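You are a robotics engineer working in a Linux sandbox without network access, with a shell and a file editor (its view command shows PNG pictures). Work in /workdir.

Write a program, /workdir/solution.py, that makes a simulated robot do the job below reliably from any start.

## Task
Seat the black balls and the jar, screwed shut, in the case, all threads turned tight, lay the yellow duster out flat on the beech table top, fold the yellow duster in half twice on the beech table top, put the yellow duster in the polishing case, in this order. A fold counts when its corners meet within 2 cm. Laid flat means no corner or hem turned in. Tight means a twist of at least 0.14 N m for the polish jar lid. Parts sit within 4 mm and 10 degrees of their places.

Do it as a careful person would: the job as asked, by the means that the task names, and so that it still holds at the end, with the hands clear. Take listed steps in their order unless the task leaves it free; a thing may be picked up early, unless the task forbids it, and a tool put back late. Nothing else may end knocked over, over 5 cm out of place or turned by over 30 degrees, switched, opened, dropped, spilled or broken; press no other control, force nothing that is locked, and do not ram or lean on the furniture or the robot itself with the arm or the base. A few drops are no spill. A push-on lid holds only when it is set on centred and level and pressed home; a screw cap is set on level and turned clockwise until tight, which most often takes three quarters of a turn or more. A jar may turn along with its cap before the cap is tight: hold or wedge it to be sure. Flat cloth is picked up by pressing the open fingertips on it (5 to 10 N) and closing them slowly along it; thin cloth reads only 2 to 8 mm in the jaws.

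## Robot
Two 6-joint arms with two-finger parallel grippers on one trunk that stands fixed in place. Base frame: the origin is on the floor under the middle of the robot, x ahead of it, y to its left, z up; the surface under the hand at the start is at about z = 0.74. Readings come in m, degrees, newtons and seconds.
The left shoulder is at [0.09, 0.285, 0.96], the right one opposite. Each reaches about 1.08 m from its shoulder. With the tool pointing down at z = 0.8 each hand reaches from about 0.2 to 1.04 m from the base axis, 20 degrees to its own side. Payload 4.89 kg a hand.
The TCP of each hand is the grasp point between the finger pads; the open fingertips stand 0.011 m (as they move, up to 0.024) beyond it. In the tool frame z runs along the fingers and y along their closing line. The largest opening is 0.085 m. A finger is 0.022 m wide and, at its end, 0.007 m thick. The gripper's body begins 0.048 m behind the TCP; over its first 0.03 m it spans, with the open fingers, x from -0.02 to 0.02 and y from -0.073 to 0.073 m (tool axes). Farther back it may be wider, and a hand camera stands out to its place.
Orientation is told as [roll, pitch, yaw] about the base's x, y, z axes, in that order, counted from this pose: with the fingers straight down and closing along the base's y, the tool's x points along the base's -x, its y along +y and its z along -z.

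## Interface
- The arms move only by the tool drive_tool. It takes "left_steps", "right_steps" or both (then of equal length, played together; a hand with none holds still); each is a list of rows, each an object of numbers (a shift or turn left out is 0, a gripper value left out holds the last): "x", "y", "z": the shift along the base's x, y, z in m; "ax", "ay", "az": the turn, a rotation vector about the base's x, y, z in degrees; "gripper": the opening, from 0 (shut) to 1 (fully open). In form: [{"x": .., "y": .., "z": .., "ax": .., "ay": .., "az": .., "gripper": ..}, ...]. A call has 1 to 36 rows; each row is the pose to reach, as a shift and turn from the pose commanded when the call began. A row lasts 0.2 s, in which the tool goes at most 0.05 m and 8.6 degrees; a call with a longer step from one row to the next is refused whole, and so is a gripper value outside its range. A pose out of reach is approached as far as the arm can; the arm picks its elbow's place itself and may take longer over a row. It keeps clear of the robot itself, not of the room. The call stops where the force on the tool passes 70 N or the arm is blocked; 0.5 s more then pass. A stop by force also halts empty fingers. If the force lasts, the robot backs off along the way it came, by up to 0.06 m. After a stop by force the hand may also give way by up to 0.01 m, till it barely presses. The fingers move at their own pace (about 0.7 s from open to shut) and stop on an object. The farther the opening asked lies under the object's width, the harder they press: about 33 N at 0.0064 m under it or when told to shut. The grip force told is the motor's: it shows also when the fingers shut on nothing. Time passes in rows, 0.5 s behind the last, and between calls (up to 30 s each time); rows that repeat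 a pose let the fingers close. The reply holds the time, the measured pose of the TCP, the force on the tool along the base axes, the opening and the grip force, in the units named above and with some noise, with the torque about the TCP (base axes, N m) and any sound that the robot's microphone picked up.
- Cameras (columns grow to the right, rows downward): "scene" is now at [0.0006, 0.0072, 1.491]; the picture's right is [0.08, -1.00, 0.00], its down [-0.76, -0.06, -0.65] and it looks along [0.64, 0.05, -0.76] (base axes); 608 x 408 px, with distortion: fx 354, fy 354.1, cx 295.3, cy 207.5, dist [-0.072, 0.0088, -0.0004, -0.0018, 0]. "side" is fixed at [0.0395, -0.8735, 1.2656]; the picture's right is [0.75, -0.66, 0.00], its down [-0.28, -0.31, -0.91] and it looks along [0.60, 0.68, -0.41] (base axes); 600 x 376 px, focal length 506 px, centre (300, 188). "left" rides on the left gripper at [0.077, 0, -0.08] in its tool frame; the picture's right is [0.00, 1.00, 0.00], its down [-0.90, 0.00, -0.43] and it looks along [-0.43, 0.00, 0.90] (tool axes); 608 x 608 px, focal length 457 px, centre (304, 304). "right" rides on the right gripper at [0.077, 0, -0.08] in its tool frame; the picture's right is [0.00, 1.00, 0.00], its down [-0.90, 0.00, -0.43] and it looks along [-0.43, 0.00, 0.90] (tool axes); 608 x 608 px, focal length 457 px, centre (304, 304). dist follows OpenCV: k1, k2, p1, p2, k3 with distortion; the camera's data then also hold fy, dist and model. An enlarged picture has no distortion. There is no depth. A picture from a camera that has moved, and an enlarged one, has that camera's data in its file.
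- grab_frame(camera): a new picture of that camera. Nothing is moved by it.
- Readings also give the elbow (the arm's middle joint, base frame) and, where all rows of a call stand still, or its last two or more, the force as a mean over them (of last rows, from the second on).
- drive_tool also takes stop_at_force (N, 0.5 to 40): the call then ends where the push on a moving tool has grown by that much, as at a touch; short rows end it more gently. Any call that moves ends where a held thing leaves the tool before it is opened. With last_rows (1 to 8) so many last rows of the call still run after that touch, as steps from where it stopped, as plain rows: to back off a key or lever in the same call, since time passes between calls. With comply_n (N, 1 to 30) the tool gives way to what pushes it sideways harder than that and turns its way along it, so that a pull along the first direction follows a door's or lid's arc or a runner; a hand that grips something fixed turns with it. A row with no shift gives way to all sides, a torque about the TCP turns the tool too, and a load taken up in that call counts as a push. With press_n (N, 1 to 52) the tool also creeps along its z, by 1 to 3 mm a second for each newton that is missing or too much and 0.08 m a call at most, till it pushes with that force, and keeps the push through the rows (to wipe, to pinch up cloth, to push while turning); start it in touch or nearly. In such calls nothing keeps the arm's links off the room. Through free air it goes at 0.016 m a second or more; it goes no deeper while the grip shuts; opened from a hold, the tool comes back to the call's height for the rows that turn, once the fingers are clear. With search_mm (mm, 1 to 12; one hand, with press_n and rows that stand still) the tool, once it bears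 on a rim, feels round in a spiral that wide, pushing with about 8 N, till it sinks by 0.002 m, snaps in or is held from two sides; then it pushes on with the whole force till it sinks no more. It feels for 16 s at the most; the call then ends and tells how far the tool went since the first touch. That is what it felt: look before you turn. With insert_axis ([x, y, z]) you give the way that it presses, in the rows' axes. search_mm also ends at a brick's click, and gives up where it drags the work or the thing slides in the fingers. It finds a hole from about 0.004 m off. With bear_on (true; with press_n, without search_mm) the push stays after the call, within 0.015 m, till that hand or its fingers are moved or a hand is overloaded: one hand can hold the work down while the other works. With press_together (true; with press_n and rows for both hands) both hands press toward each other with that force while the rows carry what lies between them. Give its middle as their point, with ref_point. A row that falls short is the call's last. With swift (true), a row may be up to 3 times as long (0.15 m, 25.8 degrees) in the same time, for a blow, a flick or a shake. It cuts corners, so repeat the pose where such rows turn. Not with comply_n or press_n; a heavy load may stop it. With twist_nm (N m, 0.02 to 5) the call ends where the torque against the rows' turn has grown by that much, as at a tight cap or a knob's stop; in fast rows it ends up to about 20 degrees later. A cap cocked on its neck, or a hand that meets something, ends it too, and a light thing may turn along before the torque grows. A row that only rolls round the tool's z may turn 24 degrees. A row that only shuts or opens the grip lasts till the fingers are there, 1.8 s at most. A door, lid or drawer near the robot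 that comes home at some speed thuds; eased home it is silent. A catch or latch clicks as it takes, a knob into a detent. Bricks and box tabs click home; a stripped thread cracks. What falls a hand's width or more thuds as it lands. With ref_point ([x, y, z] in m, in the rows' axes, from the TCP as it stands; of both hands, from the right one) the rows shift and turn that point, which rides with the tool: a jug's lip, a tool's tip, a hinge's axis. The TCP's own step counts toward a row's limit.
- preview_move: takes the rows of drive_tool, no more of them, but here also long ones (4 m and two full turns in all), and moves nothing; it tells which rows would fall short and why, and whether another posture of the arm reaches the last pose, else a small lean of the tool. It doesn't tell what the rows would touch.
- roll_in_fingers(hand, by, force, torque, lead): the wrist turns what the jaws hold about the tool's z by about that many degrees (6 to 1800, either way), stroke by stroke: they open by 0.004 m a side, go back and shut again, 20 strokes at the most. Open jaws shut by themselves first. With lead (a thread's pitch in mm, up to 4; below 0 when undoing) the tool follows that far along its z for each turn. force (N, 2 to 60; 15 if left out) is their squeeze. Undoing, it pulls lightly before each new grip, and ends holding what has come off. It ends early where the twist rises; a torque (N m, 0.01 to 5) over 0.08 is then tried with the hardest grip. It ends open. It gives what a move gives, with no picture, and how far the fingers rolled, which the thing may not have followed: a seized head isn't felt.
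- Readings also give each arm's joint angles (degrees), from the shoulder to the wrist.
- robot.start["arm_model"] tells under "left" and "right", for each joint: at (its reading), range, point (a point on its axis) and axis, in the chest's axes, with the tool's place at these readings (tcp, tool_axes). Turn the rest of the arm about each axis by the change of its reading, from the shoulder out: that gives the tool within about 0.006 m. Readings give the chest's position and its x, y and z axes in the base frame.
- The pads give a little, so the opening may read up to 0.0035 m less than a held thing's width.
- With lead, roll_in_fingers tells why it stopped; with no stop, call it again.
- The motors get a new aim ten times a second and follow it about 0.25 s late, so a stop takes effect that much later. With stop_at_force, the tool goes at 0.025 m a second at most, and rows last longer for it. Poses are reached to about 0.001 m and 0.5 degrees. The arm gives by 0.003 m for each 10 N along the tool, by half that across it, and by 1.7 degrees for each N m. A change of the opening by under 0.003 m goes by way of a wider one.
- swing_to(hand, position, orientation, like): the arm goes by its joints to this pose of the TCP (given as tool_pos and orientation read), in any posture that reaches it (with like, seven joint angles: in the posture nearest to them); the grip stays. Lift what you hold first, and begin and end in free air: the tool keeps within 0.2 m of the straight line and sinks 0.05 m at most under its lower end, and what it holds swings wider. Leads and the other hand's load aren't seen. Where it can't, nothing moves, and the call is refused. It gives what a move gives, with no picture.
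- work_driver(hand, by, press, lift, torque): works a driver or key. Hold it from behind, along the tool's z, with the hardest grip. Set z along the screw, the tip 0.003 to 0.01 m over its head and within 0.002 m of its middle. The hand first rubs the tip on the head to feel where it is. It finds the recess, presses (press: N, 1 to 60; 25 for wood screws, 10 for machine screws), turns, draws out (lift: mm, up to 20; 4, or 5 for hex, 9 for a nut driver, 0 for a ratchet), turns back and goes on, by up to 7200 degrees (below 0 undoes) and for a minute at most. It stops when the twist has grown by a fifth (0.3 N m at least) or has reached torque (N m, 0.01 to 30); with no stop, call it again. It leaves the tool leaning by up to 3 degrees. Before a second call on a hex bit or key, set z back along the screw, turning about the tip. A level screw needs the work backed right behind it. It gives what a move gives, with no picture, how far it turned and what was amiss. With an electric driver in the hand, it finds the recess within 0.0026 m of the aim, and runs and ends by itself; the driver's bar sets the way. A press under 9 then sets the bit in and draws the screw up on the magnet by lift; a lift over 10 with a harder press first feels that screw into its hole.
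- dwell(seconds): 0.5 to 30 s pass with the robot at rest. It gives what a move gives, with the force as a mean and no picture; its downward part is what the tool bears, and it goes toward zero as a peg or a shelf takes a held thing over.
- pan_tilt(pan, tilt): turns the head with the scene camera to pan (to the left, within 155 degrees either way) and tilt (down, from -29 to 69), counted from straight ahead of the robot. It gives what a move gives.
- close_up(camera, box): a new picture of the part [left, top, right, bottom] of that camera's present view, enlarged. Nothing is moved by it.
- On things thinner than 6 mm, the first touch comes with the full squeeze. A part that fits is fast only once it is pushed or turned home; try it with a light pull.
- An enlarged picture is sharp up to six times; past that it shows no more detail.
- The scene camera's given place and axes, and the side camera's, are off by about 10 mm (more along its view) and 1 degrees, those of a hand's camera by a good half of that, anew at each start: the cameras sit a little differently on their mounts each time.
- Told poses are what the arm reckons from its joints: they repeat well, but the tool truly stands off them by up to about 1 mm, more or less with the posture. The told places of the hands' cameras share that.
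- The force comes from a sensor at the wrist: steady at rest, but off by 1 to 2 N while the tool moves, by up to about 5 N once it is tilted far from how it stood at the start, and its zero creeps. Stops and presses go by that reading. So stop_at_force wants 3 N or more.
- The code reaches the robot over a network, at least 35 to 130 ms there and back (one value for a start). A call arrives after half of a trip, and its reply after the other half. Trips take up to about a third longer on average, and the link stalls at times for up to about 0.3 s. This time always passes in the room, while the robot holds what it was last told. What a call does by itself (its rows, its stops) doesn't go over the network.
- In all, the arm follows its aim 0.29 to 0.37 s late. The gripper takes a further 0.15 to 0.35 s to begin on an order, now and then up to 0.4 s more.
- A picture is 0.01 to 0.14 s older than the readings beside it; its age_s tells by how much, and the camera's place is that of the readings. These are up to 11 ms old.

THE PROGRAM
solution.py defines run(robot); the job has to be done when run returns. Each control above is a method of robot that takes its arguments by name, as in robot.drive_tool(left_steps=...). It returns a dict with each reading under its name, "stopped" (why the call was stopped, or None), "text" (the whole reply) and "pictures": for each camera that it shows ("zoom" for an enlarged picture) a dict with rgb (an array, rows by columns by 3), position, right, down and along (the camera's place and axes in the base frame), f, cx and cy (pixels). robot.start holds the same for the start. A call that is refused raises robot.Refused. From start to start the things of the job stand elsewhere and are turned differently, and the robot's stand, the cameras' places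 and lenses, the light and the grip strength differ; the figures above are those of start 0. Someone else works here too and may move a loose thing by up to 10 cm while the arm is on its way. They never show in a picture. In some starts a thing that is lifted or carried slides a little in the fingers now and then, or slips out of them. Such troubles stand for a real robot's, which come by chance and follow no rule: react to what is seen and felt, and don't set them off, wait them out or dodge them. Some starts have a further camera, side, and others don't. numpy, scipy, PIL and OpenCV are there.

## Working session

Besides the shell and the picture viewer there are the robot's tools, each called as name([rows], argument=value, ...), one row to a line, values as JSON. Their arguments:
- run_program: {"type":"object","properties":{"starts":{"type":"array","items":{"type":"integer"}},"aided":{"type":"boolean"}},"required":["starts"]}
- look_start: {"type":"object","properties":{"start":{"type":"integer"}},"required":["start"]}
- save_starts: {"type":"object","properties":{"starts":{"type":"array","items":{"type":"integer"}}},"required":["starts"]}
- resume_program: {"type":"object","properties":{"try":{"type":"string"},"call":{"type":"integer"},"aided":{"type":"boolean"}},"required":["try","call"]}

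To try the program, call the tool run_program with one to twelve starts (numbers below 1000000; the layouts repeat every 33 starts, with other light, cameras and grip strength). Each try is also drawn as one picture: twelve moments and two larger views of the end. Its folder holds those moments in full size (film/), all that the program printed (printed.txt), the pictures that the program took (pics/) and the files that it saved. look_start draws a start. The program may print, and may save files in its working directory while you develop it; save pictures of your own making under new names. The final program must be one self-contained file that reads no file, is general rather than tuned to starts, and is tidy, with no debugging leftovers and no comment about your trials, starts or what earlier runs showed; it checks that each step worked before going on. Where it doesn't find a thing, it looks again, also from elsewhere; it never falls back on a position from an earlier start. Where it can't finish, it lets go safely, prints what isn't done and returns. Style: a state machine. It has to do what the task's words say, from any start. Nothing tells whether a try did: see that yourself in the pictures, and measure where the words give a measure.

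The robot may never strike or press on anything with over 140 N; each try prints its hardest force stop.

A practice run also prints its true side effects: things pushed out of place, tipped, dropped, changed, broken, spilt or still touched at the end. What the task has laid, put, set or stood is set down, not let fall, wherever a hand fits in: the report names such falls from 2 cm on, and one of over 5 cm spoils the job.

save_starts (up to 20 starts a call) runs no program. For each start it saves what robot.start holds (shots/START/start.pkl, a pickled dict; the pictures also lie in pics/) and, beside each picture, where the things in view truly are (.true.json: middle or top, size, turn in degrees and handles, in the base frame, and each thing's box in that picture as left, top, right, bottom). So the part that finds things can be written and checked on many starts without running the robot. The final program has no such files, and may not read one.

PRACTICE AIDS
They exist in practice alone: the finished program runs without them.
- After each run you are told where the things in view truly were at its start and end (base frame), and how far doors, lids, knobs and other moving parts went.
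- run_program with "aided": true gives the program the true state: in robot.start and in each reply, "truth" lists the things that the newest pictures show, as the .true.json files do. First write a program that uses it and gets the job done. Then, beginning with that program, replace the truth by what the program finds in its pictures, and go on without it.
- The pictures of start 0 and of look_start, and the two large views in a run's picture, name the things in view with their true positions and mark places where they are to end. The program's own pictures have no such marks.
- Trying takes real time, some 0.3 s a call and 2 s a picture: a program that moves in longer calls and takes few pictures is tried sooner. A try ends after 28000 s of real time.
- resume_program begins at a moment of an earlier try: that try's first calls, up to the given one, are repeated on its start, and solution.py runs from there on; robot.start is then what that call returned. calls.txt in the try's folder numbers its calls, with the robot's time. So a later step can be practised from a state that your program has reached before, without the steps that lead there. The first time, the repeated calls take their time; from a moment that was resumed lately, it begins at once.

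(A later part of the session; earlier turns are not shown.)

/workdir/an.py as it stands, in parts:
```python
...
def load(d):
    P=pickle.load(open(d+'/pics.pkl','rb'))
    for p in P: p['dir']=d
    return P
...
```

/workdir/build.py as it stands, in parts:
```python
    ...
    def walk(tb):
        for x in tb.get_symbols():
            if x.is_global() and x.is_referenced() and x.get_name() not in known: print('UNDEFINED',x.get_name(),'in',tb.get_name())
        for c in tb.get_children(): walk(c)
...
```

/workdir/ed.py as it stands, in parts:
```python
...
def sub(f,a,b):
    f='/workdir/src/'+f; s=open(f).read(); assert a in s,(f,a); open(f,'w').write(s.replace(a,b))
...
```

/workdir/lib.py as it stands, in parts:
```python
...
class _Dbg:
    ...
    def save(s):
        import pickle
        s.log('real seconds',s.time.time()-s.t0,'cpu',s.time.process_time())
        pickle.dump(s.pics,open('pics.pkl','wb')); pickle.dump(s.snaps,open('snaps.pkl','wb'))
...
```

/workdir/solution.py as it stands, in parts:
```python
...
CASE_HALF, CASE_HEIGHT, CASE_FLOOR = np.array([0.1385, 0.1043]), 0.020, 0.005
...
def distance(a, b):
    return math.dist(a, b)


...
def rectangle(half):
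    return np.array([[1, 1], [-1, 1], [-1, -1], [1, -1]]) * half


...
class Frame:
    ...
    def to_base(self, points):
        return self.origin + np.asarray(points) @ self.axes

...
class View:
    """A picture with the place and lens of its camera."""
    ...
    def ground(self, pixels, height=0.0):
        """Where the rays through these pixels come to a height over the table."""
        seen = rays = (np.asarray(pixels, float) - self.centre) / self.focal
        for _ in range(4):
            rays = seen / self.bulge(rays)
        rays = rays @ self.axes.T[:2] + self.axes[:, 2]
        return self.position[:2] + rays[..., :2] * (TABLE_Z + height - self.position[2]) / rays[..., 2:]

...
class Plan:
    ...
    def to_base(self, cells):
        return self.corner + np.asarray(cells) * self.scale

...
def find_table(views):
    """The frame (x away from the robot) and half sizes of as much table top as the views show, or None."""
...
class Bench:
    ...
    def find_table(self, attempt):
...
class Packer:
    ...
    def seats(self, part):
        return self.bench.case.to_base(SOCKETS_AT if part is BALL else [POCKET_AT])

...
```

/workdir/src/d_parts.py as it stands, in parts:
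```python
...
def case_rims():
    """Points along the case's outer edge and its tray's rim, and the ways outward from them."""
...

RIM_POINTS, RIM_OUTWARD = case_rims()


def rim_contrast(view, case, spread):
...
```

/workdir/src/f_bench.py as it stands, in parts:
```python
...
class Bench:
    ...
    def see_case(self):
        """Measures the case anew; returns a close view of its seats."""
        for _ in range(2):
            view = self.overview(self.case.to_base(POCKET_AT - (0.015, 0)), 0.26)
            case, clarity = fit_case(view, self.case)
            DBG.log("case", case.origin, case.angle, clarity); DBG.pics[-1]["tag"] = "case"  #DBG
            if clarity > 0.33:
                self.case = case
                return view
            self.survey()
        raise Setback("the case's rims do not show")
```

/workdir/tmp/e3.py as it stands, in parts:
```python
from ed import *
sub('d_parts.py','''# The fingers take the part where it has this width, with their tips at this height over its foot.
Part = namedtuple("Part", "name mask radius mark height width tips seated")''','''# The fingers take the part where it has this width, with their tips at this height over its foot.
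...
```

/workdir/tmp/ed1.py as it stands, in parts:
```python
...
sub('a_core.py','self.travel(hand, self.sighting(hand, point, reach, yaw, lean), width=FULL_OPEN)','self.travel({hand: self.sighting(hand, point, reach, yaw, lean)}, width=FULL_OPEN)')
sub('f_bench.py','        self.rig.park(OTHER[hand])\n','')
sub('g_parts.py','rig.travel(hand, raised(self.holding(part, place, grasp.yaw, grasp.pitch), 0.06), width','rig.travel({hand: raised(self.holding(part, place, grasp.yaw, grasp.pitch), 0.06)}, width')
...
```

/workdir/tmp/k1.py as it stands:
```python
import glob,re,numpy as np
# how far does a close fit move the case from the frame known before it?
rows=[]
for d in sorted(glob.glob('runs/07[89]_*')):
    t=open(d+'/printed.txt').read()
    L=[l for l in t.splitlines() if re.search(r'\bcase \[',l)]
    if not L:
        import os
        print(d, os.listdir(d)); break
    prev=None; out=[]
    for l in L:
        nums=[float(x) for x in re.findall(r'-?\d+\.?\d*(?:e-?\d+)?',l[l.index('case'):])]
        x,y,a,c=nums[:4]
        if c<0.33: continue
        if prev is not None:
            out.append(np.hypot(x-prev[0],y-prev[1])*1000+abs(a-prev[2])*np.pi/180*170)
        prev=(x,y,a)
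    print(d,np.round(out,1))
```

```bash
cd /workdir && sed -i "s#/printed.txt#/log.txt#" tmp/k1.py && python3 - < tmp/k1.py
```

```text
runs/078_start366 [3.1 0.4 0.7 0.6 0.9 0.6 0.8 0.3 0.3 0.4]
runs/078_start369 [2.2 0.3 0.3 0.7 2.2 0.3 0.6 0.4 0.5 0.8]
runs/078_start373 [1.6 0.7 0.7 0.3 0.8 0.1 0.4 0.8 0.2 0.3 0.7]
runs/078_start376 [3.8 0.4 0.1 0.3 1.1 0.  0.5 0.4 0.2 0.1]
runs/078_start377 [2.4 0.2 0.6 0.5 0.1 0.5 0.1 0.2 0.7 0.2 0.2 0.3]
runs/078_start378 [2.1 0.2 0.2 0.1 1.5 0.4 1.3 0.5 0.5 0.3]
runs/078_start379 [2.4 0.3 0.3 0.2 0.2 0.4 2.6 1.2 1.3 0.4]
runs/078_start380 [1.  0.4 0.5 0.1 1.1 0.2 2.4 2.6 0.2 0.4]
runs/078_start383 [2.4 0.8 0.4 0.3 1.  0.7 1.4 0.3 0.5 0.6]
runs/078_start386 [2.1 0.5 0.8 0.5 0.5 0.4 0.  0.7 0.4 0.7 0.4]
runs/078_start388 [1.8 0.4 0.4 0.2 0.4 1.4 0.2 1.5]
runs/078_start394 [1.  0.4 0.7 0.3 0.4 0.3 1.1 0.9 0.2 0.4 0.1 4.9 0.3 0.6 0.3]
runs/079_start396 [1.  0.2 0.3 0.3 0.3 0.2 0.6 0.4 0.5 0.4]
runs/079_start397 [ 0.5  0.4  0.1  0.3 24.  30.9  0.4  0.9  0.2  0.8  0.4  0.4  0.1]
runs/079_start398 [0.4 0.3 0.3 0.2 0.5 2.2 0.  0.3 0.3 0.3 0.5]
runs/079_start400 [0.7 0.5 0.2 0.3 0.3 0.3 0.3 0.4 1.1 1.5 0.8 0.4 0.4]
runs/079_start401 [2.2 0.3 0.4 0.3 0.3 0.2 0.5 0.8 0.3 0.4 0.6]
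runs/079_start403 [2.  0.5 0.3 0.2 0.1 0.3 1.2 1.  0.7 0.3]
runs/079_start406 [2.4 0.7 0.3 0.2 0.2 0.3 0.8 0.4 0.3 0.4 0.6]
runs/079_start408 [3.5 0.1 0.3 0.1 0.7 0.1 0.2 1.7 0.6 0.3 0.7]
runs/079_start417 [1.6 0.5 0.2 0.1 1.  0.6 1.3 0.3 0.4 0.2]
runs/079_start421 [1.9 0.5 0.2 0.  0.5 0.4 0.5 0.4 0.2 0.3]
runs/079_start423 [1.4 0.2 0.5 0.3 0.9 0.4 0.7 0.2 0.4 0.6]
runs/079_start427 [2.5 0.2 0.3 0.1 3.4 0.1 1.7 0.3 0.5 0.5]
```

```bash
cd /workdir && python3 - <<'EOF'
from ed import sub
sub('f_bench.py','''        """Measures the case anew; returns a close view of its seats."""''','''        """Measures the case anew, from afar too if it has moved; returns a close view of its seats."""''')
sub('f_bench.py','''            if clarity > 0.33:
                self.case = case''','''            moved = max(distance(case.to_base(corner), self.case.to_base(corner)) for corner in rectangle(CASE_HALF))
            if clarity > LEAST_CLARITY and moved < 0.008:
                self.case = case''')
sub('d_parts.py','''            if clarity > 0.33:''','''            if clarity > LEAST_CLARITY:''')
sub('d_parts.py','''RIM_POINTS, RIM_OUTWARD = case_rims()
''','''RIM_POINTS, RIM_OUTWARD = case_rims()
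LEAST_CLARITY = 0.33
''')
EOF
cp -r src old/src_1025 && python3 build.py final && wc -l solution.py && awk 'length>120' solution.py; grep -n "DBG\|truth" solution.py; cat > tmp/unused.py <<'EOF'
import ast,re,collections
src=open('/workdir/solution.py').read()
t=ast.parse(src)
names=collections.Counter(re.findall(r'[A-Za-z_][A-Za-z_0-9]*',re.sub(r'""".*?"""','',src,flags=re.S)))
defs=set()
for n in ast.walk(t):
    if isinstance(n,(ast.FunctionDef,ast.ClassDef)): defs.add(n.name)
    if isinstance(n,ast.Name) and isinstance(n.ctx,ast.Store): defs.add(n.id)
    if isinstance(n,ast.Attribute) and isinstance(n.ctx,ast.Store): defs.add(n.attr)
    if isinstance(n,ast.arg): defs.add(n.arg)
    if isinstance(n,(ast.Import,ast.ImportFrom)):
        for a in n.names: defs.add(a.asname or a.name)
print([d for d in defs if names[d]<2])
import builtins
loads={n.id for n in ast.walk(t) if isinstance(n,ast.Name) and isinstance(n.ctx,ast.Load)}
print('undefined',[l for l in loads if l not in defs and not hasattr(builtins,l)])
EOF
python3 - < tmp/unused.py; sed -n 1,60p solution.py; sed -n 1,40p mock.py
```

```text
2016 solution.py
['inspect']
undefined ['trouble']
"""Packs the polishing case: both balls, the jar screwed shut, then the duster, spread and folded twice.

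Lengths are in metres and angles in degrees, in the base frame. A pose is (x, y, z, yaw, lean_x, lean_y):
the TCP, the tool's turn about the vertical, and the horizontal way and amount by which the fingers lean.
"""
import contextlib
import enum
import functools
import itertools
import math
from collections import Counter, namedtuple

import cv2
import numpy as np
from scipy import ndimage
from scipy.optimize import least_squares, minimize
from scipy.spatial.distance import cdist
from scipy.spatial.transform import Rotation

HANDS = ("left", "right")
OTHER = {"left": "right", "right": "left"}
UP = np.array([0.0, 0.0, 1.0])

# The robot
TOOL_DOWN = np.diag([-1.0, 1.0, -1.0])
CAMERA_PLACE = np.array([0.077, 0.0, -0.08])
CAMERA_AXES = np.array([[0.0, 1.0, 0.0], [-0.9026, 0.0, -0.4305], [-0.4305, 0.0, 0.9026]]).T
FULL_OPEN = 0.085
FINGER_HALF_WIDTH = 0.011
TRUNK_ROOM, WALL_ROOM = 0.33, 0.16
ROW_KEYS = ("x", "y", "z", "ax", "ay", "az")
MAX_ROWS = 36

# The things
TABLE_Z = 0.74
BALL_RADIUS = 0.0064
REST_LIFT = 0.0048
JAR_FLATS, JAR_SHOULDER, JAR_HEIGHT, NECK_RADIUS, POLISH_RADIUS = 0.042, 0.034, 0.045, 0.0165, 0.0147
LID_RADIUS, LID_HEIGHT, THREAD_DEPTH = 0.0205, 0.012, 0.005
CASE_HALF, CASE_HEIGHT, CASE_FLOOR = np.array([0.1385, 0.1043]), 0.020, 0.005
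TRAY_AT, TRAY_HALF = np.array([-0.034, 0.0]), 0.0975
POCKET_AT = np.array([0.0922, 0.0])
SOCKETS_AT = np.array([[0.0922, 0.07], [0.0922, -0.07]])
DUSTER_SIDE = 0.293


class Setback(Exception):
    """A step did not work out; the state machine recovers and tries it again."""


class Missing(Setback):
    """A part was looked for from all sides, in vain."""


# ---------------------------------------------------------------- geometry

def unit(vector):
    return vector / max(math.hypot(*vector), 1e-9)


import pickle,numpy as np,sys
from scipy.spatial.transform import Rotation as R
class Mock:
    """kinematic stand-in: catches coding errors only"""
    class Refused(Exception): pass
    def __init__(s,n):
        s.start=pickle.load(open(f'/workdir/shots/{n}/start.pkl','rb')); s.r={k:v for k,v in s.start.items() if k!='pictures'}
    def rep(s): return dict(s.r,stopped=None,text='')
    def dwell(s,seconds): s.r['time']+=seconds+.5; return s.rep()
    def grab_frame(s,camera): return dict(pictures={camera:s.start['pictures'][camera]},text='')
    def drive_tool(s,**k):
        import json; json.dumps(k)
        for h in('left','right'):
            rows=k.get(h+'_steps')
            if not rows: continue
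            A=np.array([[r.get(c,0) for c in('x','y','z','ax','ay','az')] for r in [{}]+rows]); n=len(rows); assert n<=36
            assert np.linalg.norm(np.diff(A[:,:3],axis=0),axis=1).max()<.05
            Q=R.from_rotvec(A[:,3:],degrees=True); assert np.degrees((Q[1:]*Q[:-1].inv()).magnitude()).max()<8.6
            s.r[h+'_tool_pos']=list(s.r[h+'_tool_pos']+A[-1,:3]); s.r[h+'_orientation']=list((Q[-1]*R.from_euler('xyz',s.r[h+'_orientation'],degrees=True)).as_euler('xyz',degrees=True))
            if 'gripper' in rows[-1]: s.r[h+'_width']=max(.002,rows[-1]['gripper']*.085)
        s.r['time']+=.2*n+.7
        return s.rep()
```

run_program(starts=[429,430,431,432,433,434,435,436,437,438,439,440])

```text
start 429: the program ran to its end; ended at 807 s after 371 calls; force stops 0; side effects: none; picture: runs/080_start429/film.png
truly, at the start (base frame, m): polish jar middle [0.613, -0.04, 0.763], turned 111.0 degrees; black ball middle [0.502, -0.427, 0.746], turned -173.0 degrees; black ball middle [0.483, -0.158, 0.746], turned -74.0 degrees; polish jar lid middle [0.529, -0.025, 0.746], turned -83.0 degrees; yellow duster middle [0.62, 0.368, 0.761], its own corners [[0.603, 0.38, 0.742], [0.622, 0.272, 0.741], [0.582, 0.434, 0.767], [0.62, 0.468, 0.741]], 19% lying open; beech table top top [0.743, 0.08, 0.74], turned 90.0 degrees; polishing case top [0.679, -0.235, 0.745], turned -90.0 degrees; polishing case middle [0.713, -0.235, 0.75], turned -90.0 degrees; ball rest middle [0.517, -0.318, 0.744], turned 0.0 degrees
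truly, at the end (base frame, m): polish jar middle [0.806, -0.234, 0.767], turned 88.0 degrees; black ball middle [0.806, -0.305, 0.762], turned -159.0 degrees; black ball middle [0.806, -0.164, 0.762], turned -90.0 degrees; polish jar lid middle [0.806, -0.234, 0.788], turned 167.0 degrees; yellow duster middle [0.67, -0.227, 0.755], its own corners [[0.607, -0.159, 0.75], [0.604, -0.16, 0.748], [0.606, -0.158, 0.746], [0.612, -0.158, 0.751]], 23% lying open; beech table top top [0.743, 0.08, 0.74], turned 90.0 degrees; polishing case top [0.68, -0.234, 0.745], turned -90.0 degrees; ball rest middle [0.517, -0.318, 0.744], turned 0.0 degrees
truly, parts that move: light switch rocker turns from -7 (shut) to 7 (open) degrees: 7 at the start, 7 to 7 on the way, 7 at the end
Setback in seating the jar: stopped in row 7 (right hand): the held thing left the tool; the commanded pose is now the measured one
The job is done.

start 430: the program ran to its end; ended at 829 s after 382 calls; force stops 0; side effects: none; picture: runs/080_start430/film.png
truly, at the start (base frame, m): polish jar middle [0.503, -0.173, 0.763], turned -91.0 degrees; black ball middle [0.511, -0.238, 0.751], turned -99.0 degrees; black ball middle [0.538, -0.333, 0.746], turned 11.0 degrees; polish jar lid middle [0.586, -0.031, 0.746], turned 66.0 degrees; yellow duster middle [0.674, 0.459, 0.762], its own corners [[0.671, 0.469, 0.741], [0.635, 0.357, 0.741], [0.63, 0.455, 0.789], [0.727, 0.56, 0.74]], 23% lying open; beech table top top [0.743, 0.08, 0.74], turned 90.0 degrees; polishing case top [0.679, -0.235, 0.745], turned -90.0 degrees; ball rest middle [0.507, -0.258, 0.744], turned -13.0 degrees; polishing case middle [0.713, -0.235, 0.75], turned -90.0 degrees
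truly, at the end (base frame, m): polish jar middle [0.805, -0.235, 0.767], turned -152.0 degrees; black ball middle [0.804, -0.305, 0.762], turned -97.0 degrees; black ball middle [0.805, -0.166, 0.762], turned 2.0 degrees; polish jar lid middle [0.805, -0.235, 0.788], turned -39.0 degrees; yellow duster middle [0.671, -0.224, 0.748], its own corners [[0.609, -0.154, 0.753], [0.603, -0.152, 0.746], [0.602, -0.15, 0.751], [0.61, -0.154, 0.75]], 26% lying open; beech table top top [0.743, 0.08, 0.74], turned 90.0 degrees; polishing case top [0.679, -0.235, 0.745], turned -90.0 degrees; ball rest middle [0.507, -0.258, 0.744], turned -13.0 degrees
truly, parts that move: light switch rocker turns from -7 (shut) to 7 (open) degrees: 7 at the start, 7 to 7 on the way, 7 at the end
Setback in laying the duster flat: the fingers have no hold of the duster
Setback in laying the duster flat: the fingers have no hold of the duster
The job is done.

start 431: the program ran to its end; ended at 791 s after 356 calls; force stops 0; side effects: none; picture: runs/080_start431/film.png
truly, at the start (base frame, m): polish jar middle [0.652, 0.035, 0.763], turned -136.0 degrees; black ball middle [0.548, -0.361, 0.746], turned 118.0 degrees; black ball middle [0.534, -0.095, 0.746], turned 177.0 degrees; polish jar lid middle [0.577, -0.165, 0.746], turned -103.0 degrees; yellow duster middle [0.786, 0.46, 0.76], its own corners [[0.779, 0.459, 0.741], [0.811, 0.339, 0.751], [0.754, 0.451, 0.801], [0.797, 0.587, 0.741]], 24% lying open; beech table top top [0.793, 0.13, 0.74], turned 90.0 degrees; polishing case top [0.729, -0.185, 0.745], turned -90.0 degrees; ball rest middle [0.567, -0.268, 0.744], turned 0.0 degrees; polishing case middle [0.763, -0.185, 0.75], turned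 -90.0 degrees
truly, at the end (base frame, m): polish jar middle [0.856, -0.184, 0.767], turned -152.0 degrees; black ball middle [0.855, -0.254, 0.762], turned 132.0 degrees; polish jar lid middle [0.856, -0.184, 0.788], turned 77.0 degrees; yellow duster middle [0.723, -0.178, 0.747], its own corners [[0.658, -0.106, 0.751], [0.656, -0.104, 0.746], [0.658, -0.105, 0.753], [0.658, -0.104, 0.752]], 26% lying open; beech table top top [0.793, 0.13, 0.74], turned 90.0 degrees; polishing case top [0.73, -0.184, 0.745], turned -90.0 degrees; ball rest middle [0.567, -0.268, 0.744], turned 0.0 degrees
truly, parts that move: light switch rocker turns from -7 (shut) to 7 (open) degrees: 7 at the start, 7 to 7 on the way, 7 at the end
Setback in screwing the jar shut: the lid is not held as it should be
Setback in laying the duster flat: the fingers have no hold of the duster
The job is done.

start 432: the program ran to its end; ended at 1060 s after 476 calls; force stops 0; side effects: none; picture: runs/080_start432/film.png
truly, at the start (base frame, m): polish jar middle [0.606, -0.455, 0.763], turned -111.0 degrees; black ball middle [0.71, -0.464, 0.746], turned 165.0 degrees; black ball middle [0.658, -0.037, 0.746], turned -55.0 degrees; polish jar lid middle [0.723, -0.019, 0.746], turned -124.0 degrees; yellow duster middle [0.77, 0.311, 0.76], its own corners [[0.752, 0.31, 0.745], [0.776, 0.208, 0.742], [0.724, 0.309, 0.802], [0.814, 0.446, 0.743]], 19% lying open; beech table top top [0.843, 0.03, 0.74], turned 90.0 degrees; polishing case top [0.779, -0.285, 0.745], turned -90.0 degrees; ball rest middle [0.617, -0.368, 0.744], turned 0.0 degrees; polishing case middle [0.813, -0.285, 0.75], turned -90.0 degrees
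truly, at the end (base frame, m): polish jar middle [0.906, -0.285, 0.767], turned -151.0 degrees; black ball middle [0.906, -0.216, 0.762], turned -177.0 degrees; polish jar lid middle [0.906, -0.285, 0.788], turned 143.0 degrees; yellow duster middle [0.772, -0.279, 0.75], its own corners [[0.707, -0.204, 0.746], [0.713, -0.207, 0.751], [0.704, -0.21, 0.748], [0.71, -0.206, 0.748]], 25% lying open; beech table top top [0.843, 0.03, 0.74], turned 90.0 degrees; polishing case top [0.78, -0.285, 0.745], turned -90.0 degrees; ball rest middle [0.617, -0.368, 0.744], turned 0.0 degrees
truly, parts that move: light switch rocker turns from -7 (shut) to 7 (open) degrees: 7 at the start, 7 to 7 on the way, 7 at the end
The job is done.

start 433: the program ran to its end; ended at 1063 s after 498 calls; force stops 0; side effects: none; picture: runs/080_start433/film.png
truly, at the start (base frame, m): polish jar middle [0.598, -0.414, 0.763], turned -132.0 degrees; black ball middle [0.524, -0.089, 0.746], turned 78.0 degrees; black ball middle [0.668, -0.42, 0.746], turned 67.0 degrees; polish jar lid middle [0.566, -0.218, 0.746], turned -69.0 degrees; yellow duster middle [0.774, 0.408, 0.76], its own corners [[0.772, 0.415, 0.741], [0.726, 0.313, 0.741], [0.751, 0.429, 0.785], [0.846, 0.535, 0.741]], 23% lying open; beech table top top [0.793, 0.08, 0.74], turned 90.0 degrees; polishing case top [0.729, -0.235, 0.745], turned -90.0 degrees; ball rest middle [0.567, -0.318, 0.744], turned 0.0 degrees; polishing case middle [0.763, -0.235, 0.75], turned -90.0 degrees
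truly, at the end (base frame, m): polish jar middle [0.856, -0.235, 0.767], turned -92.0 degrees; black ball middle [0.856, -0.305, 0.762], turned 64.0 degrees; black ball middle [0.856, -0.165, 0.762], turned 88.0 degrees; polish jar lid middle [0.856, -0.235, 0.788], turned -162.0 degrees; yellow duster middle [0.722, -0.224, 0.748], its own corners [[0.653, -0.158, 0.752], [0.655, -0.155, 0.751], [0.655, -0.154, 0.753], [0.658, -0.158, 0.751]], 27% lying open; beech table top top [0.793, 0.08, 0.74], turned 90.0 degrees; polishing case top [0.73, -0.235, 0.745], turned -90.0 degrees; ball rest middle [0.567, -0.318, 0.744], turned 0.0 degrees
truly, parts that move: light switch rocker turns from -7 (shut) to 7 (open) degrees: 7 at the start, 7 to 7 on the way, 7 at the end
Setback in laying the duster flat: the fingers have no hold of the duster
Setback in laying the duster flat: the fingers have no hold of the duster
Setback in laying the duster flat: the fingers have no hold of the duster
Setback in laying the duster flat: the fingers have no hold of the duster
Setback in laying the duster flat: the fingers have no hold of the duster
The job is done.

start 434: the program ran to its end; ended at 661 s after 310 calls; force stops 0; side effects: none; picture: runs/080_start434/film.png
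truly, at the start (base frame, m): polish jar middle [0.555, -0.135, 0.763], turned -41.0 degrees; black ball middle [0.523, -0.209, 0.746], turned 161.0 degrees; black ball middle [0.672, -0.328, 0.746], turned 93.0 degrees; polish jar lid middle [0.56, 0.071, 0.746], turned -54.0 degrees; yellow duster middle [0.658, 0.503, 0.754], its own corners [[0.678, 0.506, 0.741], [0.683, 0.415, 0.741], [0.608, 0.519, 0.754], [0.66, 0.635, 0.741]], 22% lying open; beech table top top [0.793, 0.13, 0.74], turned 90.0 degrees; polishing case top [0.729, -0.185, 0.745], turned -90.0 degrees; ball rest middle [0.567, -0.268, 0.744], turned 0.0 degrees; polishing case middle [0.763, -0.185, 0.75], turned -90.0 degrees
truly, at the end (base frame, m): polish jar middle [0.855, -0.184, 0.767], turned -30.0 degrees; polish jar lid middle [0.855, -0.184, 0.788], turned -153.0 degrees; yellow duster middle [0.721, -0.173, 0.748], its own corners [[0.652, -0.105, 0.753], [0.654, -0.105, 0.748], [0.649, -0.105, 0.747], [0.648, -0.103, 0.746]], 26% lying open; beech table top top [0.793, 0.13, 0.74], turned 90.0 degrees; polishing case top [0.729, -0.184, 0.745], turned -90.0 degrees; ball rest middle [0.567, -0.268, 0.744], turned 0.0 degrees
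truly, parts that move: light switch rocker turns from -7 (shut) to 7 (open) degrees: 7 at the start, 7 to 7 on the way, 7 at the end
Setback in screwing the jar shut: stopped in row 14 (right hand): the held thing left the tool; the commanded pose is now the measured one
The job is done.

start 435: the program ran to its end; ended at 768 s after 355 calls; force stops 0; side effects: none; picture: runs/080_start435/film.png
truly, at the start (base frame, m): polish jar middle [0.471, -0.128, 0.763], turned -101.0 degrees; black ball middle [0.476, -0.289, 0.746], turned 142.0 degrees; black ball middle [0.468, -0.212, 0.746], turned -122.0 degrees; polish jar lid middle [0.5, -0.565, 0.746], turned 164.0 degrees; yellow duster middle [0.647, 0.259, 0.761], its own corners [[0.683, 0.241, 0.741], [0.658, 0.166, 0.741], [0.585, 0.265, 0.764], [0.681, 0.401, 0.741]], 23% lying open; beech table top top [0.693, -0.02, 0.74], turned 90.0 degrees; polishing case top [0.629, -0.335, 0.745], turned -90.0 degrees; polishing case middle [0.663, -0.335, 0.75], turned -90.0 degrees; ball rest middle [0.467, -0.418, 0.744], turned 0.0 degrees
truly, at the end (base frame, m): polish jar middle [0.756, -0.335, 0.767], turned -152.0 degrees; black ball middle [0.756, -0.265, 0.762], turned 141.0 degrees; black ball middle [0.756, -0.405, 0.762], turned -138.0 degrees; polish jar lid middle [0.756, -0.335, 0.788], turned 121.0 degrees; yellow duster middle [0.621, -0.328, 0.748], its own corners [[0.551, -0.261, 0.747], [0.551, -0.258, 0.746], [0.556, -0.259, 0.753], [0.554, -0.26, 0.753]], 27% lying open; beech table top top [0.693, -0.02, 0.74], turned 90.0 degrees; polishing case top [0.63, -0.335, 0.745], turned -90.0 degrees; ball rest middle [0.467, -0.418, 0.744], turned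 0.0 degrees; polishing case middle [0.664, -0.335, 0.75], turned -90.0 degrees
truly, parts that move: light switch rocker turns from -7 (shut) to 7 (open) degrees: 7 at the start, 7 to 7 on the way, 7 at the end
The job is done.

start 436: the program ran to its end; ended at 777 s after 351 calls; force stops 0; side effects: none; picture: runs/080_start436/film.png
truly, at the start (base frame, m): polish jar middle [0.465, -0.129, 0.762], turned 63.0 degrees; black ball middle [0.507, -0.438, 0.746], turned -16.0 degrees; black ball middle [0.533, -0.221, 0.746], turned 129.0 degrees; polish jar lid middle [0.666, -0.063, 0.746], turned 150.0 degrees; yellow duster middle [0.69, 0.392, 0.757], its own corners [[0.688, 0.401, 0.741], [0.64, 0.299, 0.742], [0.711, 0.32, 0.741], [0.771, 0.489, 0.741]], 28% lying open; beech table top top [0.743, 0.03, 0.74], turned 90.0 degrees; polishing case top [0.679, -0.285, 0.745], turned -90.0 degrees; ball rest middle [0.517, -0.368, 0.744], turned 0.0 degrees; polishing case middle [0.713, -0.285, 0.75], turned -90.0 degrees; light switch rocker middle [1.033, 0.5, 1.143], turned to 7.0 degrees (shut -7.0, open 7.0)
truly, at the end (base frame, m): polish jar middle [0.806, -0.285, 0.767], turned 28.0 degrees; black ball middle [0.805, -0.354, 0.762], turned 75.0 degrees; black ball middle [0.805, -0.214, 0.762], turned 114.0 degrees; polish jar lid middle [0.806, -0.285, 0.788], turned 54.0 degrees; yellow duster middle [0.671, -0.277, 0.751], its own corners [[0.608, -0.2, 0.746], [0.617, -0.205, 0.751], [0.606, -0.207, 0.752], [0.611, -0.204, 0.748]], 25% lying open; beech table top top [0.743, 0.03, 0.74], turned 90.0 degrees; polishing case top [0.68, -0.285, 0.745], turned -90.0 degrees; ball rest middle [0.517, -0.368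, 0.744], turned 0.0 degrees; polishing case middle [0.714, -0.285, 0.75], turned -90.0 degrees
truly, parts that move: light switch rocker turns from -7 (shut) to 7 (open) degrees: 7 at the start, 7 to 7 on the way, 7 at the end
Setback in laying the duster flat: the fingers have no hold of the duster
The job is done.

start 437: the program ran to its end; ended at 882 s after 466 calls; force stops 0; side effects: none; picture: runs/080_start437/film.png
truly, at the start (base frame, m): polish jar middle [0.677, -0.093, 0.763], turned -7.0 degrees; black ball middle [0.662, -0.535, 0.746], turned -171.0 degrees; black ball middle [0.652, 0.005, 0.746], turned -167.0 degrees; polish jar lid middle [0.631, -0.274, 0.746], turned -70.0 degrees; yellow duster middle [0.831, 0.384, 0.757], its own corners [[0.848, 0.395, 0.74], [0.814, 0.295, 0.741], [0.789, 0.41, 0.747], [0.83, 0.508, 0.741]], 21% lying open; beech table top top [0.843, 0.03, 0.74], turned 90.0 degrees; polishing case top [0.779, -0.285, 0.745], turned -90.0 degrees; ball rest middle [0.617, -0.368, 0.744], turned 0.0 degrees; polishing case middle [0.813, -0.285, 0.75], turned -90.0 degrees
truly, at the end (base frame, m): polish jar middle [0.906, -0.285, 0.767], turned -32.0 degrees; black ball middle [0.906, -0.215, 0.762], turned -94.0 degrees; polish jar lid middle [0.906, -0.285, 0.788], turned -154.0 degrees; yellow duster middle [0.719, 0.071, 0.742], its own corners [[0.648, 0.217, 0.75], [0.652, -0.075, 0.742], [0.651, -0.082, 0.741], [0.65, 0.214, 0.741]], 51% lying open; beech table top top [0.843, 0.03, 0.74], turned 90.0 degrees; polishing case top [0.78, -0.285, 0.745], turned -90.0 degrees; ball rest middle [0.617, -0.368, 0.744], turned 0.0 degrees
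truly, parts that move: light switch rocker turns from -7 (shut) to 7 (open) degrees: 7 at the start, 7 to 7 on the way, 7 at the end
Setback in the second fold: the table's edge does not show
Setback in the second fold: the table's edge does not show
Setback in the second fold: the table's edge does not show
Setback in the second fold: the table's edge does not show
Setback in the second fold: the table's edge does not show
Setback in the second fold: the table's edge does not show
Setback in the second fold: the table's edge does not show
Setback in the second fold: the table's edge does not show
Setback in the second fold: the table's edge does not show
Setback in the second fold: the table's edge does not show
Setback in the second fold: the table's edge does not show
Setback in the second fold: the table's edge does not show
Setback in the second fold: the table's edge does not show
Setback in the second fold: the table's edge does not show
Setback in the second fold: the table's edge does not show
Setback in the second fold: the table's edge does not show
Setback in the second fold: the table's edge does not show
Setback in the second fold: the table's edge does not show
Setback in the second fold: the table's edge does not show
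Setback in the second fold: the table's edge does not show
Setback in the second fold: the table's edge does not show
Setback in the second fold: the table's edge does not show
Setback in the second fold: the table's edge does not show
Setback in the second fold: the table's edge does not show
Not done: the second fold, putting the duster in the case, the last check.

start 438: the program ran to its end; ended at 818 s after 394 calls; force stops 0; side effects: none; picture: runs/080_start438/film.png
truly, at the start (base frame, m): polish jar middle [0.52, -0.039, 0.763], turned -142.0 degrees; black ball middle [0.553, -0.45, 0.746], turned -70.0 degrees; black ball middle [0.497, -0.233, 0.746], turned 177.0 degrees; polish jar lid middle [0.487, -0.127, 0.746], turned 172.0 degrees; yellow duster middle [0.693, 0.479, 0.753], its own corners [[0.721, 0.483, 0.741], [0.749, 0.377, 0.742], [0.618, 0.484, 0.742], [0.691, 0.62, 0.741]], 24% lying open; beech table top top [0.743, 0.08, 0.74], turned 90.0 degrees; polishing case top [0.679, -0.235, 0.745], turned -90.0 degrees; ball rest middle [0.517, -0.318, 0.744], turned 0.0 degrees; polishing case middle [0.713, -0.235, 0.75], turned -90.0 degrees
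truly, at the end (base frame, m): polish jar middle [0.806, -0.235, 0.767], turned -152.0 degrees; black ball middle [0.806, -0.305, 0.762], turned 5.0 degrees; black ball middle [0.806, -0.165, 0.762], turned 177.0 degrees; polish jar lid middle [0.806, -0.235, 0.788], turned 79.0 degrees; yellow duster middle [0.67, -0.224, 0.752], its own corners [[0.606, -0.158, 0.75], [0.607, -0.156, 0.749], [0.603, -0.152, 0.749], [0.607, -0.157, 0.753]], 24% lying open; beech table top top [0.743, 0.08, 0.74], turned 90.0 degrees; polishing case top [0.68, -0.235, 0.745], turned -90.0 degrees; ball rest middle [0.517, -0.318, 0.744], turned 0.0 degrees
truly, parts that move: light switch rocker turns from -7 (shut) to 7 (open) degrees: 7 at the start, 7 to 7 on the way, 7 at the end
Setback in seating the jar: stopped in row 2 (right hand): the held thing left the tool; the commanded pose is now the measured one
Setback in seating the jar: stopped in row 7 (right hand): the held thing left the tool; the commanded pose is now the measured one
The job is done.

start 439: the program ran to its end; ended at 696 s after 336 calls; force stops 0; side effects: none; picture: runs/080_start439/film.png
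truly, at the start (base frame, m): polish jar middle [0.475, -0.491, 0.763], turned -69.0 degrees; black ball middle [0.233, -0.771, 0.746], turned -24.0 degrees; polish jar lid middle [0.335, -0.531, 0.746], turned -160.0 degrees; yellow duster middle [0.912, -0.26, 0.757], its own corners [[0.917, -0.239, 0.741], [0.84, -0.313, 0.741], [0.987, -0.338, 0.741], [0.978, -0.172, 0.741]], 29% lying open; beech table top top [0.688, -0.504, 0.74], turned 45.0 degrees; polishing case top [0.42, -0.682, 0.745], turned -135.0 degrees; ball rest middle [0.247, -0.626, 0.744], turned -45.0 degrees; polishing case middle [0.444, -0.706, 0.75], turned -135.0 degrees
truly, at the end (base frame, m): polish jar middle [0.509, -0.771, 0.767], turned -77.0 degrees; black ball middle [0.461, -0.821, 0.762], turned -41.0 degrees; polish jar lid middle [0.509, -0.771, 0.788], turned 117.0 degrees; yellow duster middle [0.417, -0.669, 0.748], its own corners [[0.427, -0.576, 0.757], [0.425, -0.576, 0.756], [0.423, -0.573, 0.748], [0.424, -0.57, 0.747]], 26% lying open; beech table top top [0.688, -0.504, 0.74], turned 45.0 degrees; polishing case top [0.42, -0.682, 0.745], turned -135.0 degrees; polishing case middle [0.444, -0.706, 0.75], turned -135.0 degrees; ball rest middle [0.247, -0.626, 0.744], turned -45.0 degrees
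truly, parts that move: light switch rocker turns from -7 (shut) to 7 (open) degrees: 7 at the start, 7 to 7 on the way, 7 at the end
The job is done.

start 440: the program ran to its end; ended at 648 s after 318 calls; force stops 0; side effects: none; picture: runs/080_start440/film.png
truly, at the start (base frame, m): polish jar middle [0.616, -0.112, 0.763], turned -168.0 degrees; black ball middle [0.707, -0.429, 0.746], turned 105.0 degrees; black ball middle [0.528, -0.492, 0.746], turned 84.0 degrees; polish jar lid middle [0.506, -0.157, 0.746], turned 79.0 degrees; yellow duster middle [0.645, 0.368, 0.762], its own corners [[0.639, 0.385, 0.741], [0.628, 0.271, 0.741], [0.617, 0.367, 0.775], [0.66, 0.478, 0.741]], 20% lying open; beech table top top [0.743, 0.03, 0.74], turned 90.0 degrees; polishing case top [0.679, -0.285, 0.745], turned -90.0 degrees; ball rest middle [0.517, -0.368, 0.744], turned 0.0 degrees; polishing case middle [0.713, -0.285, 0.75], turned -90.0 degrees
truly, at the end (base frame, m): polish jar middle [0.807, -0.285, 0.767], turned 148.0 degrees; black ball middle [0.806, -0.215, 0.762], turned 161.0 degrees; black ball middle [0.807, -0.355, 0.762], turned 110.0 degrees; polish jar lid middle [0.807, -0.285, 0.788], turned -16.0 degrees; yellow duster middle [0.672, -0.281, 0.748], its own corners [[0.607, -0.209, 0.753], [0.608, -0.208, 0.751], [0.606, -0.208, 0.746], [0.607, -0.206, 0.746]], 26% lying open; beech table top top [0.743, 0.03, 0.74], turned 90.0 degrees; polishing case top [0.681, -0.285, 0.745], turned -90.0 degrees; ball rest middle [0.517, -0.368, 0.744], turned 0.0 degrees; polishing case middle [0.715, -0.285, 0.75], turned -90.0 degrees
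truly, parts that move: light switch rocker turns from -7 (shut) to 7 (open) degrees: 7 at the start, 7 to 7 on the way, 7 at the end
The job is done.
```

```bash
cd /workdir && ls runs/080_start437 runs/080_start437/pics | tail -12; tail -12 runs/080_start437/calls.txt; cat src/b_view.py
```

```text
501_left.json
501_left.png
504_left.json
504_left.png
507_left.json
507_left.png
510_left.json
510_left.png
513_left.json
513_left.png
516_left.json
516_left.png
455 867.5 s dwell
456 867.7 s grab_frame
457 869.8 s drive_tool
458 870.8 s dwell
459 870.9 s grab_frame
460 873.7 s drive_tool
461 874.7 s dwell
462 874.8 s grab_frame
463 876.8 s drive_tool
464 877.9 s dwell
465 878.0 s grab_frame
466 882.2 s drive_tool

# ---------------------------------------------------------------- pictures

class View:
    """A picture with the place and lens of its camera."""

    def __init__(self, picture, position=None, axes=None):
        self.picture, self.rgb = picture, picture["rgb"]
        self.position = np.array(picture["position"]) if position is None else position
        self.axes = np.c_[picture["right"], picture["down"], picture["along"]] if axes is None else axes
        self.focal = np.array([picture["f"], picture.get("fy", picture["f"])])
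        self.centre = np.array([picture["cx"], picture["cy"]]) - 0.5
        self.radial = np.array(picture.get("dist", (0.0, 0.0)))[:2]

    @classmethod
    def of_hand(cls, picture, pose, mount):
        axes = tool_axes(pose) @ CAMERA_AXES @ Rotation.from_rotvec(mount[3:]).as_matrix()
        return cls(picture, place_of(CAMERA_PLACE + mount[:3], pose), axes)

    def bulge(self, rays):
        square = np.minimum((rays ** 2).sum(axis=-1, keepdims=True), 2.0)
        return 1 + self.radial[0] * square + self.radial[1] * square ** 2

    def project(self, points):
        local = (points - self.position) @ self.axes
        rays = local[..., :2] / np.maximum(local[..., 2:], 1e-3)
        return (rays * self.bulge(rays) * self.focal + self.centre).astype(np.float32)

    def ground(self, pixels, height=0.0):
        """Where the rays through these pixels come to a height over the table."""
        seen = rays = (np.asarray(pixels, float) - self.centre) / self.focal
        for _ in range(4):
            rays = seen / self.bulge(rays)
        rays = rays @ self.axes.T[:2] + self.axes[:, 2]
        return self.position[:2] + rays[..., :2] * (TABLE_Z + height - self.position[2]) / rays[..., 2:]

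    def shows(self, points):
        pixels = self.project(points)
        return ((pixels >= 0) & (pixels <= np.array(self.rgb.shape[1::-1]) - 1)).all(axis=-1)

    def sample(self, points):
        """The picture's green at a list of points in space."""
        return ndimage.map_coordinates(self.rgb[..., 1], self.project(points).T[::-1], order=1, output=np.float32)


class Plan:
    """A view redrawn to scale as seen from above, with its colours told relative to the table's wood."""

    def __init__(self, view, centre, half, scale, height=0.0):
        self.view, self.scale, self.corner = view, scale, np.asarray(centre)[:2] - half
        steps = np.arange(int(2 * half / scale))
        self.points = self.to_base(np.stack(np.meshgrid(steps, steps), axis=-1))
        pixels = view.project(above(self.points, height))
        self.seen = ((pixels >= 0) & (pixels <= np.array(view.rgb.shape[1::-1]) - 1)).all(axis=-1)
        self.rgb = cv2.remap(view.rgb, pixels, None, cv2.INTER_LINEAR, borderMode=cv2.BORDER_REPLICATE)
        self.light, self.red, self.yellow = np.moveaxis(tones(self.rgb) - wood_tone(view.rgb), -1, 0)

    def to_base(self, cells):
        return self.corner + np.asarray(cells) * self.scale

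    def to_cells(self, points):
        return np.round((np.asarray(points)[..., :2] - self.corner) / self.scale).astype(np.int32)

    def inside(self, polygon):
        return cv2.fillPoly(np.zeros(self.seen.shape, np.uint8), [self.to_cells(polygon)], 1) > 0

    def at(self, image, points):
        cells = np.clip(self.to_cells(points), 0, len(image) - 1)
        return image[cells[..., 1], cells[..., 0]]

    def disc(self, size):
        cells = int(size / self.scale) // 2 * 2 + 1
        return cv2.getStructuringElement(cv2.MORPH_ELLIPSE, (cells, cells))

    def blobs(self, mask, speck=0.0, crack=0.0):
        """The outlines of a mask's patches, largest first, with cracks closed and specks left out."""
        mask = cv2.morphologyEx(mask.astype(np.uint8), cv2.MORPH_CLOSE, self.disc(crack))
        mask = cv2.morphologyEx(mask, cv2.MORPH_OPEN, self.disc(speck))
        contours = cv2.findContours(mask, cv2.RETR_EXTERNAL, cv2.CHAIN_APPROX_NONE)[0]
        outlines = [self.to_base(contour[:, 0]) for contour in contours if cv2.contourArea(contour) > 0]
        return sorted(outlines, key=area, reverse=True)

    def wood(self):
        return self.seen & (self.light > -0.6) & (abs(self.red) < 0.13) & (abs(self.yellow - 0.02) < 0.22)


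def tones(rgb):
    """Logarithms of green, of red over green and of green over blue."""
    red, green, blue = np.moveaxis(np.log(cv2.GaussianBlur(rgb.astype(np.float32), (0, 0), 0.8) + 8), -1, 0)
    return np.stack([green, red - green, green - blue], axis=-1)


def wood_tone(rgb):
    """The tones of the light, warm wood in a picture, whatever the camera's exposure and cast."""
    values = tones(rgb)[::3, ::3].reshape(-1, 3)
    light, red, yellow = values.T
    warm = values[(red > 0.02) & (red < 0.42) & (yellow > 0.17) & (yellow < 0.68) & (yellow > red) & (light > 4.4)]
    if len(warm) < 50:
        return np.array([5.15, 0.21, 0.37], np.float32)
    return np.median(warm[warm[:, 0] > np.percentile(warm[:, 0], 95) - 0.4], axis=0)


def area(outline):
    return cv2.contourArea(np.float32(outline))


def centroid(outline):
    moments = cv2.moments(np.float32(outline) * 1000)
    return np.array([moments["m10"], moments["m01"]]) / moments["m00"] / 1000


def resampled(outline, step):
    closed = np.vstack([outline, outline[:1]])
    run = np.r_[0, np.cumsum(np.linalg.norm(np.diff(closed, axis=0), axis=1))]
    marks = np.arange(0, run[-1], step)
    return np.c_[np.interp(marks, run, closed[:, 0]), np.interp(marks, run, closed[:, 1])]


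def hull(points):
    return cv2.convexHull(np.float32(points))[:, 0].astype(float)


def depth_in(outline, point):
    """How far a point lies inside an outline; below zero outside it."""
    return cv2.pointPolygonTest(np.float32(outline), (float(point[0]), float(point[1])), True)


def box_around(outline, towards):
    """The frame and half sizes of the least rectangle round an outline, with its x axis nearest a bearing."""
    centre, _, angle = cv2.minAreaRect(np.float32(outline) * 1000)
    frame = Frame(np.array(centre) / 1000, towards + wrap(angle - towards, 90))
    return frame, abs(frame.to_local(outline)).max(axis=0)
```

```bash
cd /workdir && ls runs/080_start437/pics/*.png | xargs -n1 basename | tr '\n' ' '; python3 - <<'EOF'
from PIL import Image
d='runs/080_start437/pics/'
ims=[Image.open(d+n) for n in ('513_left.png','516_left.png')]
m=Image.new('RGB',(1216,608))
for i,im in enumerate(ims): m.paste(im,(608*i,0))
m.save('tmp/m.png')
EOF
cat runs/080_start437/pics/516_left.json
```

```text
000_left.png 000_right.png 000_scene.png 000_side.png 003_left.png 007_left.png 011_left.png 014_left.png 018_left.png 022_right.png 026_right.png 029_right.png 033_right.png 037_right.png 041_left.png 044_left.png 048_right.png 052_right.png 056_right.png 059_right.png 064_right.png 067_right.png 074_right.png 078_right.png 082_left.png 084_right.png 089_right.png 093_right.png 100_right.png 103_right.png 107_left.png 110_left.png 114_right.png 117_right.png 120_right.png 124_right.png 130_right.png 137_right.png 140_right.png 143_right.png 146_right.png 150_right.png 153_right.png 195_right.png 198_left.png 209_left.png 232_left.png 244_left.png 266_left.png 277_left.png 288_left.png 298_left.png 309_left.png 320_left.png 330_left.png 351_left.png 368_left.png 371_left.png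 374_left.png 378_left.png 381_left.png 384_left.png 387_left.png 390_left.png 393_left.png 396_left.png 399_left.png 402_left.png 405_left.png 408_left.png 411_left.png 415_left.png 418_left.png 421_left.png 424_left.png 427_left.png 430_left.png 433_left.png 436_left.png 439_left.png 442_left.png 445_left.png 448_left.png 452_left.png 455_left.png 458_left.png 461_left.png 464_left.png 467_left.png 470_left.png 473_left.png 476_left.png 479_left.png 482_left.png 485_left.png 489_left.png 492_left.png 495_left.png 498_left.png 501_left.png 504_left.png 507_left.png 510_left.png 513_left.png 516_left.png {"position": [0.6371, 0.0975, 1.2537], "right": [0.3051, 0.9523, 0.001], "down": [0.8992, -0.2885, 0.3288], "along": [0.3135, -0.0995, -0.9444], "f": 457.1, "cx": 304.0, "cy": 304.0, "age_s": 0.021}
```

View /workdir/tmp/m.png

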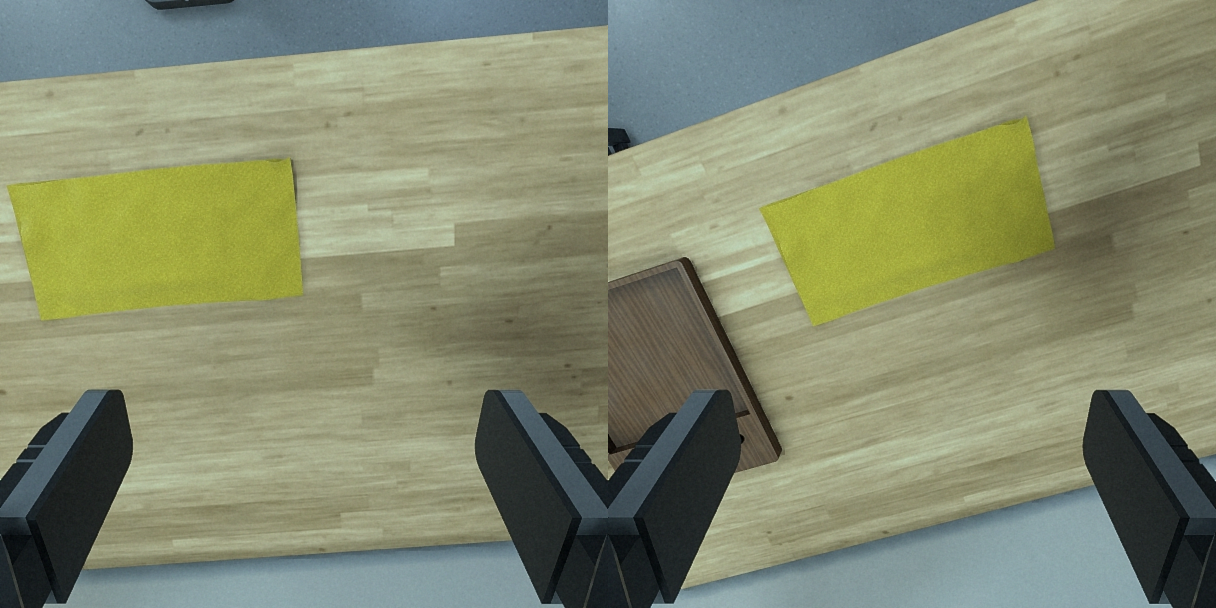

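```bash
cd /workdir && cat > tmp/k2.py <<'EOF'
import json,numpy as np
from PIL import Image
import importlib.util
spec=importlib.util.spec_from_file_location('S','/workdir/solution.py'); S=importlib.util.module_from_spec(spec); spec.loader.exec_module(S)
d='runs/080_start437/pics/'
def V(n):
    p=json.load(open(d+n+'.json')); p['rgb']=np.array(Image.open(d+n+'.png').convert('RGB')); return S.View(p)
for names in (['000_scene'],['041_left','044_left','048_right'],['107_left','110_left','114_right']):
    f,h=S.find_table([V(n) for n in names]); print(names,f.origin,f.angle,h,'near edge',f.to_base([-h[0],0]))
m=Image.new('RGB',(1500,1000))
for i,n in enumerate(['041_left','044_left','048_right','107_left','110_left','114_right']):
    m.paste(Image.open(d+n+'.png').resize((500,500)),(500*(i%3),500*(i//3)))
m.save('tmp/m.png')
v=V('513_left'); print(v.ground(v.centre))
EOF
python3 - < tmp/k2.py; grep -n "def look" -A32 src/a_core.py
```

```text
['000_scene'] [0.83  0.038] 1.509903313490213e-14 [0.313      0.60100002] near edge [0.517 0.038]
['041_left', '044_left', '048_right'] [0.84199988 0.03399994] 0.0 [0.28900016 0.59300009] near edge [0.55299972 0.03399994]
['107_left', '110_left', '114_right'] [ 0.844 -0.106] 3.552713678800501e-15 [0.28700004 0.45700002] near edge [ 0.55699996 -0.106     ]
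[0.80354775 0.21777708]
357:    def look(self, hand, point, reach, yaw=None, lean=(0.0, 0.0)):
358-        self.travel({hand: self.sighting(hand, point, reach, yaw, lean)}, width=FULL_OPEN)
359-        self.call("dwell", seconds=0.5)
360-        return self.view(hand)
361-
```

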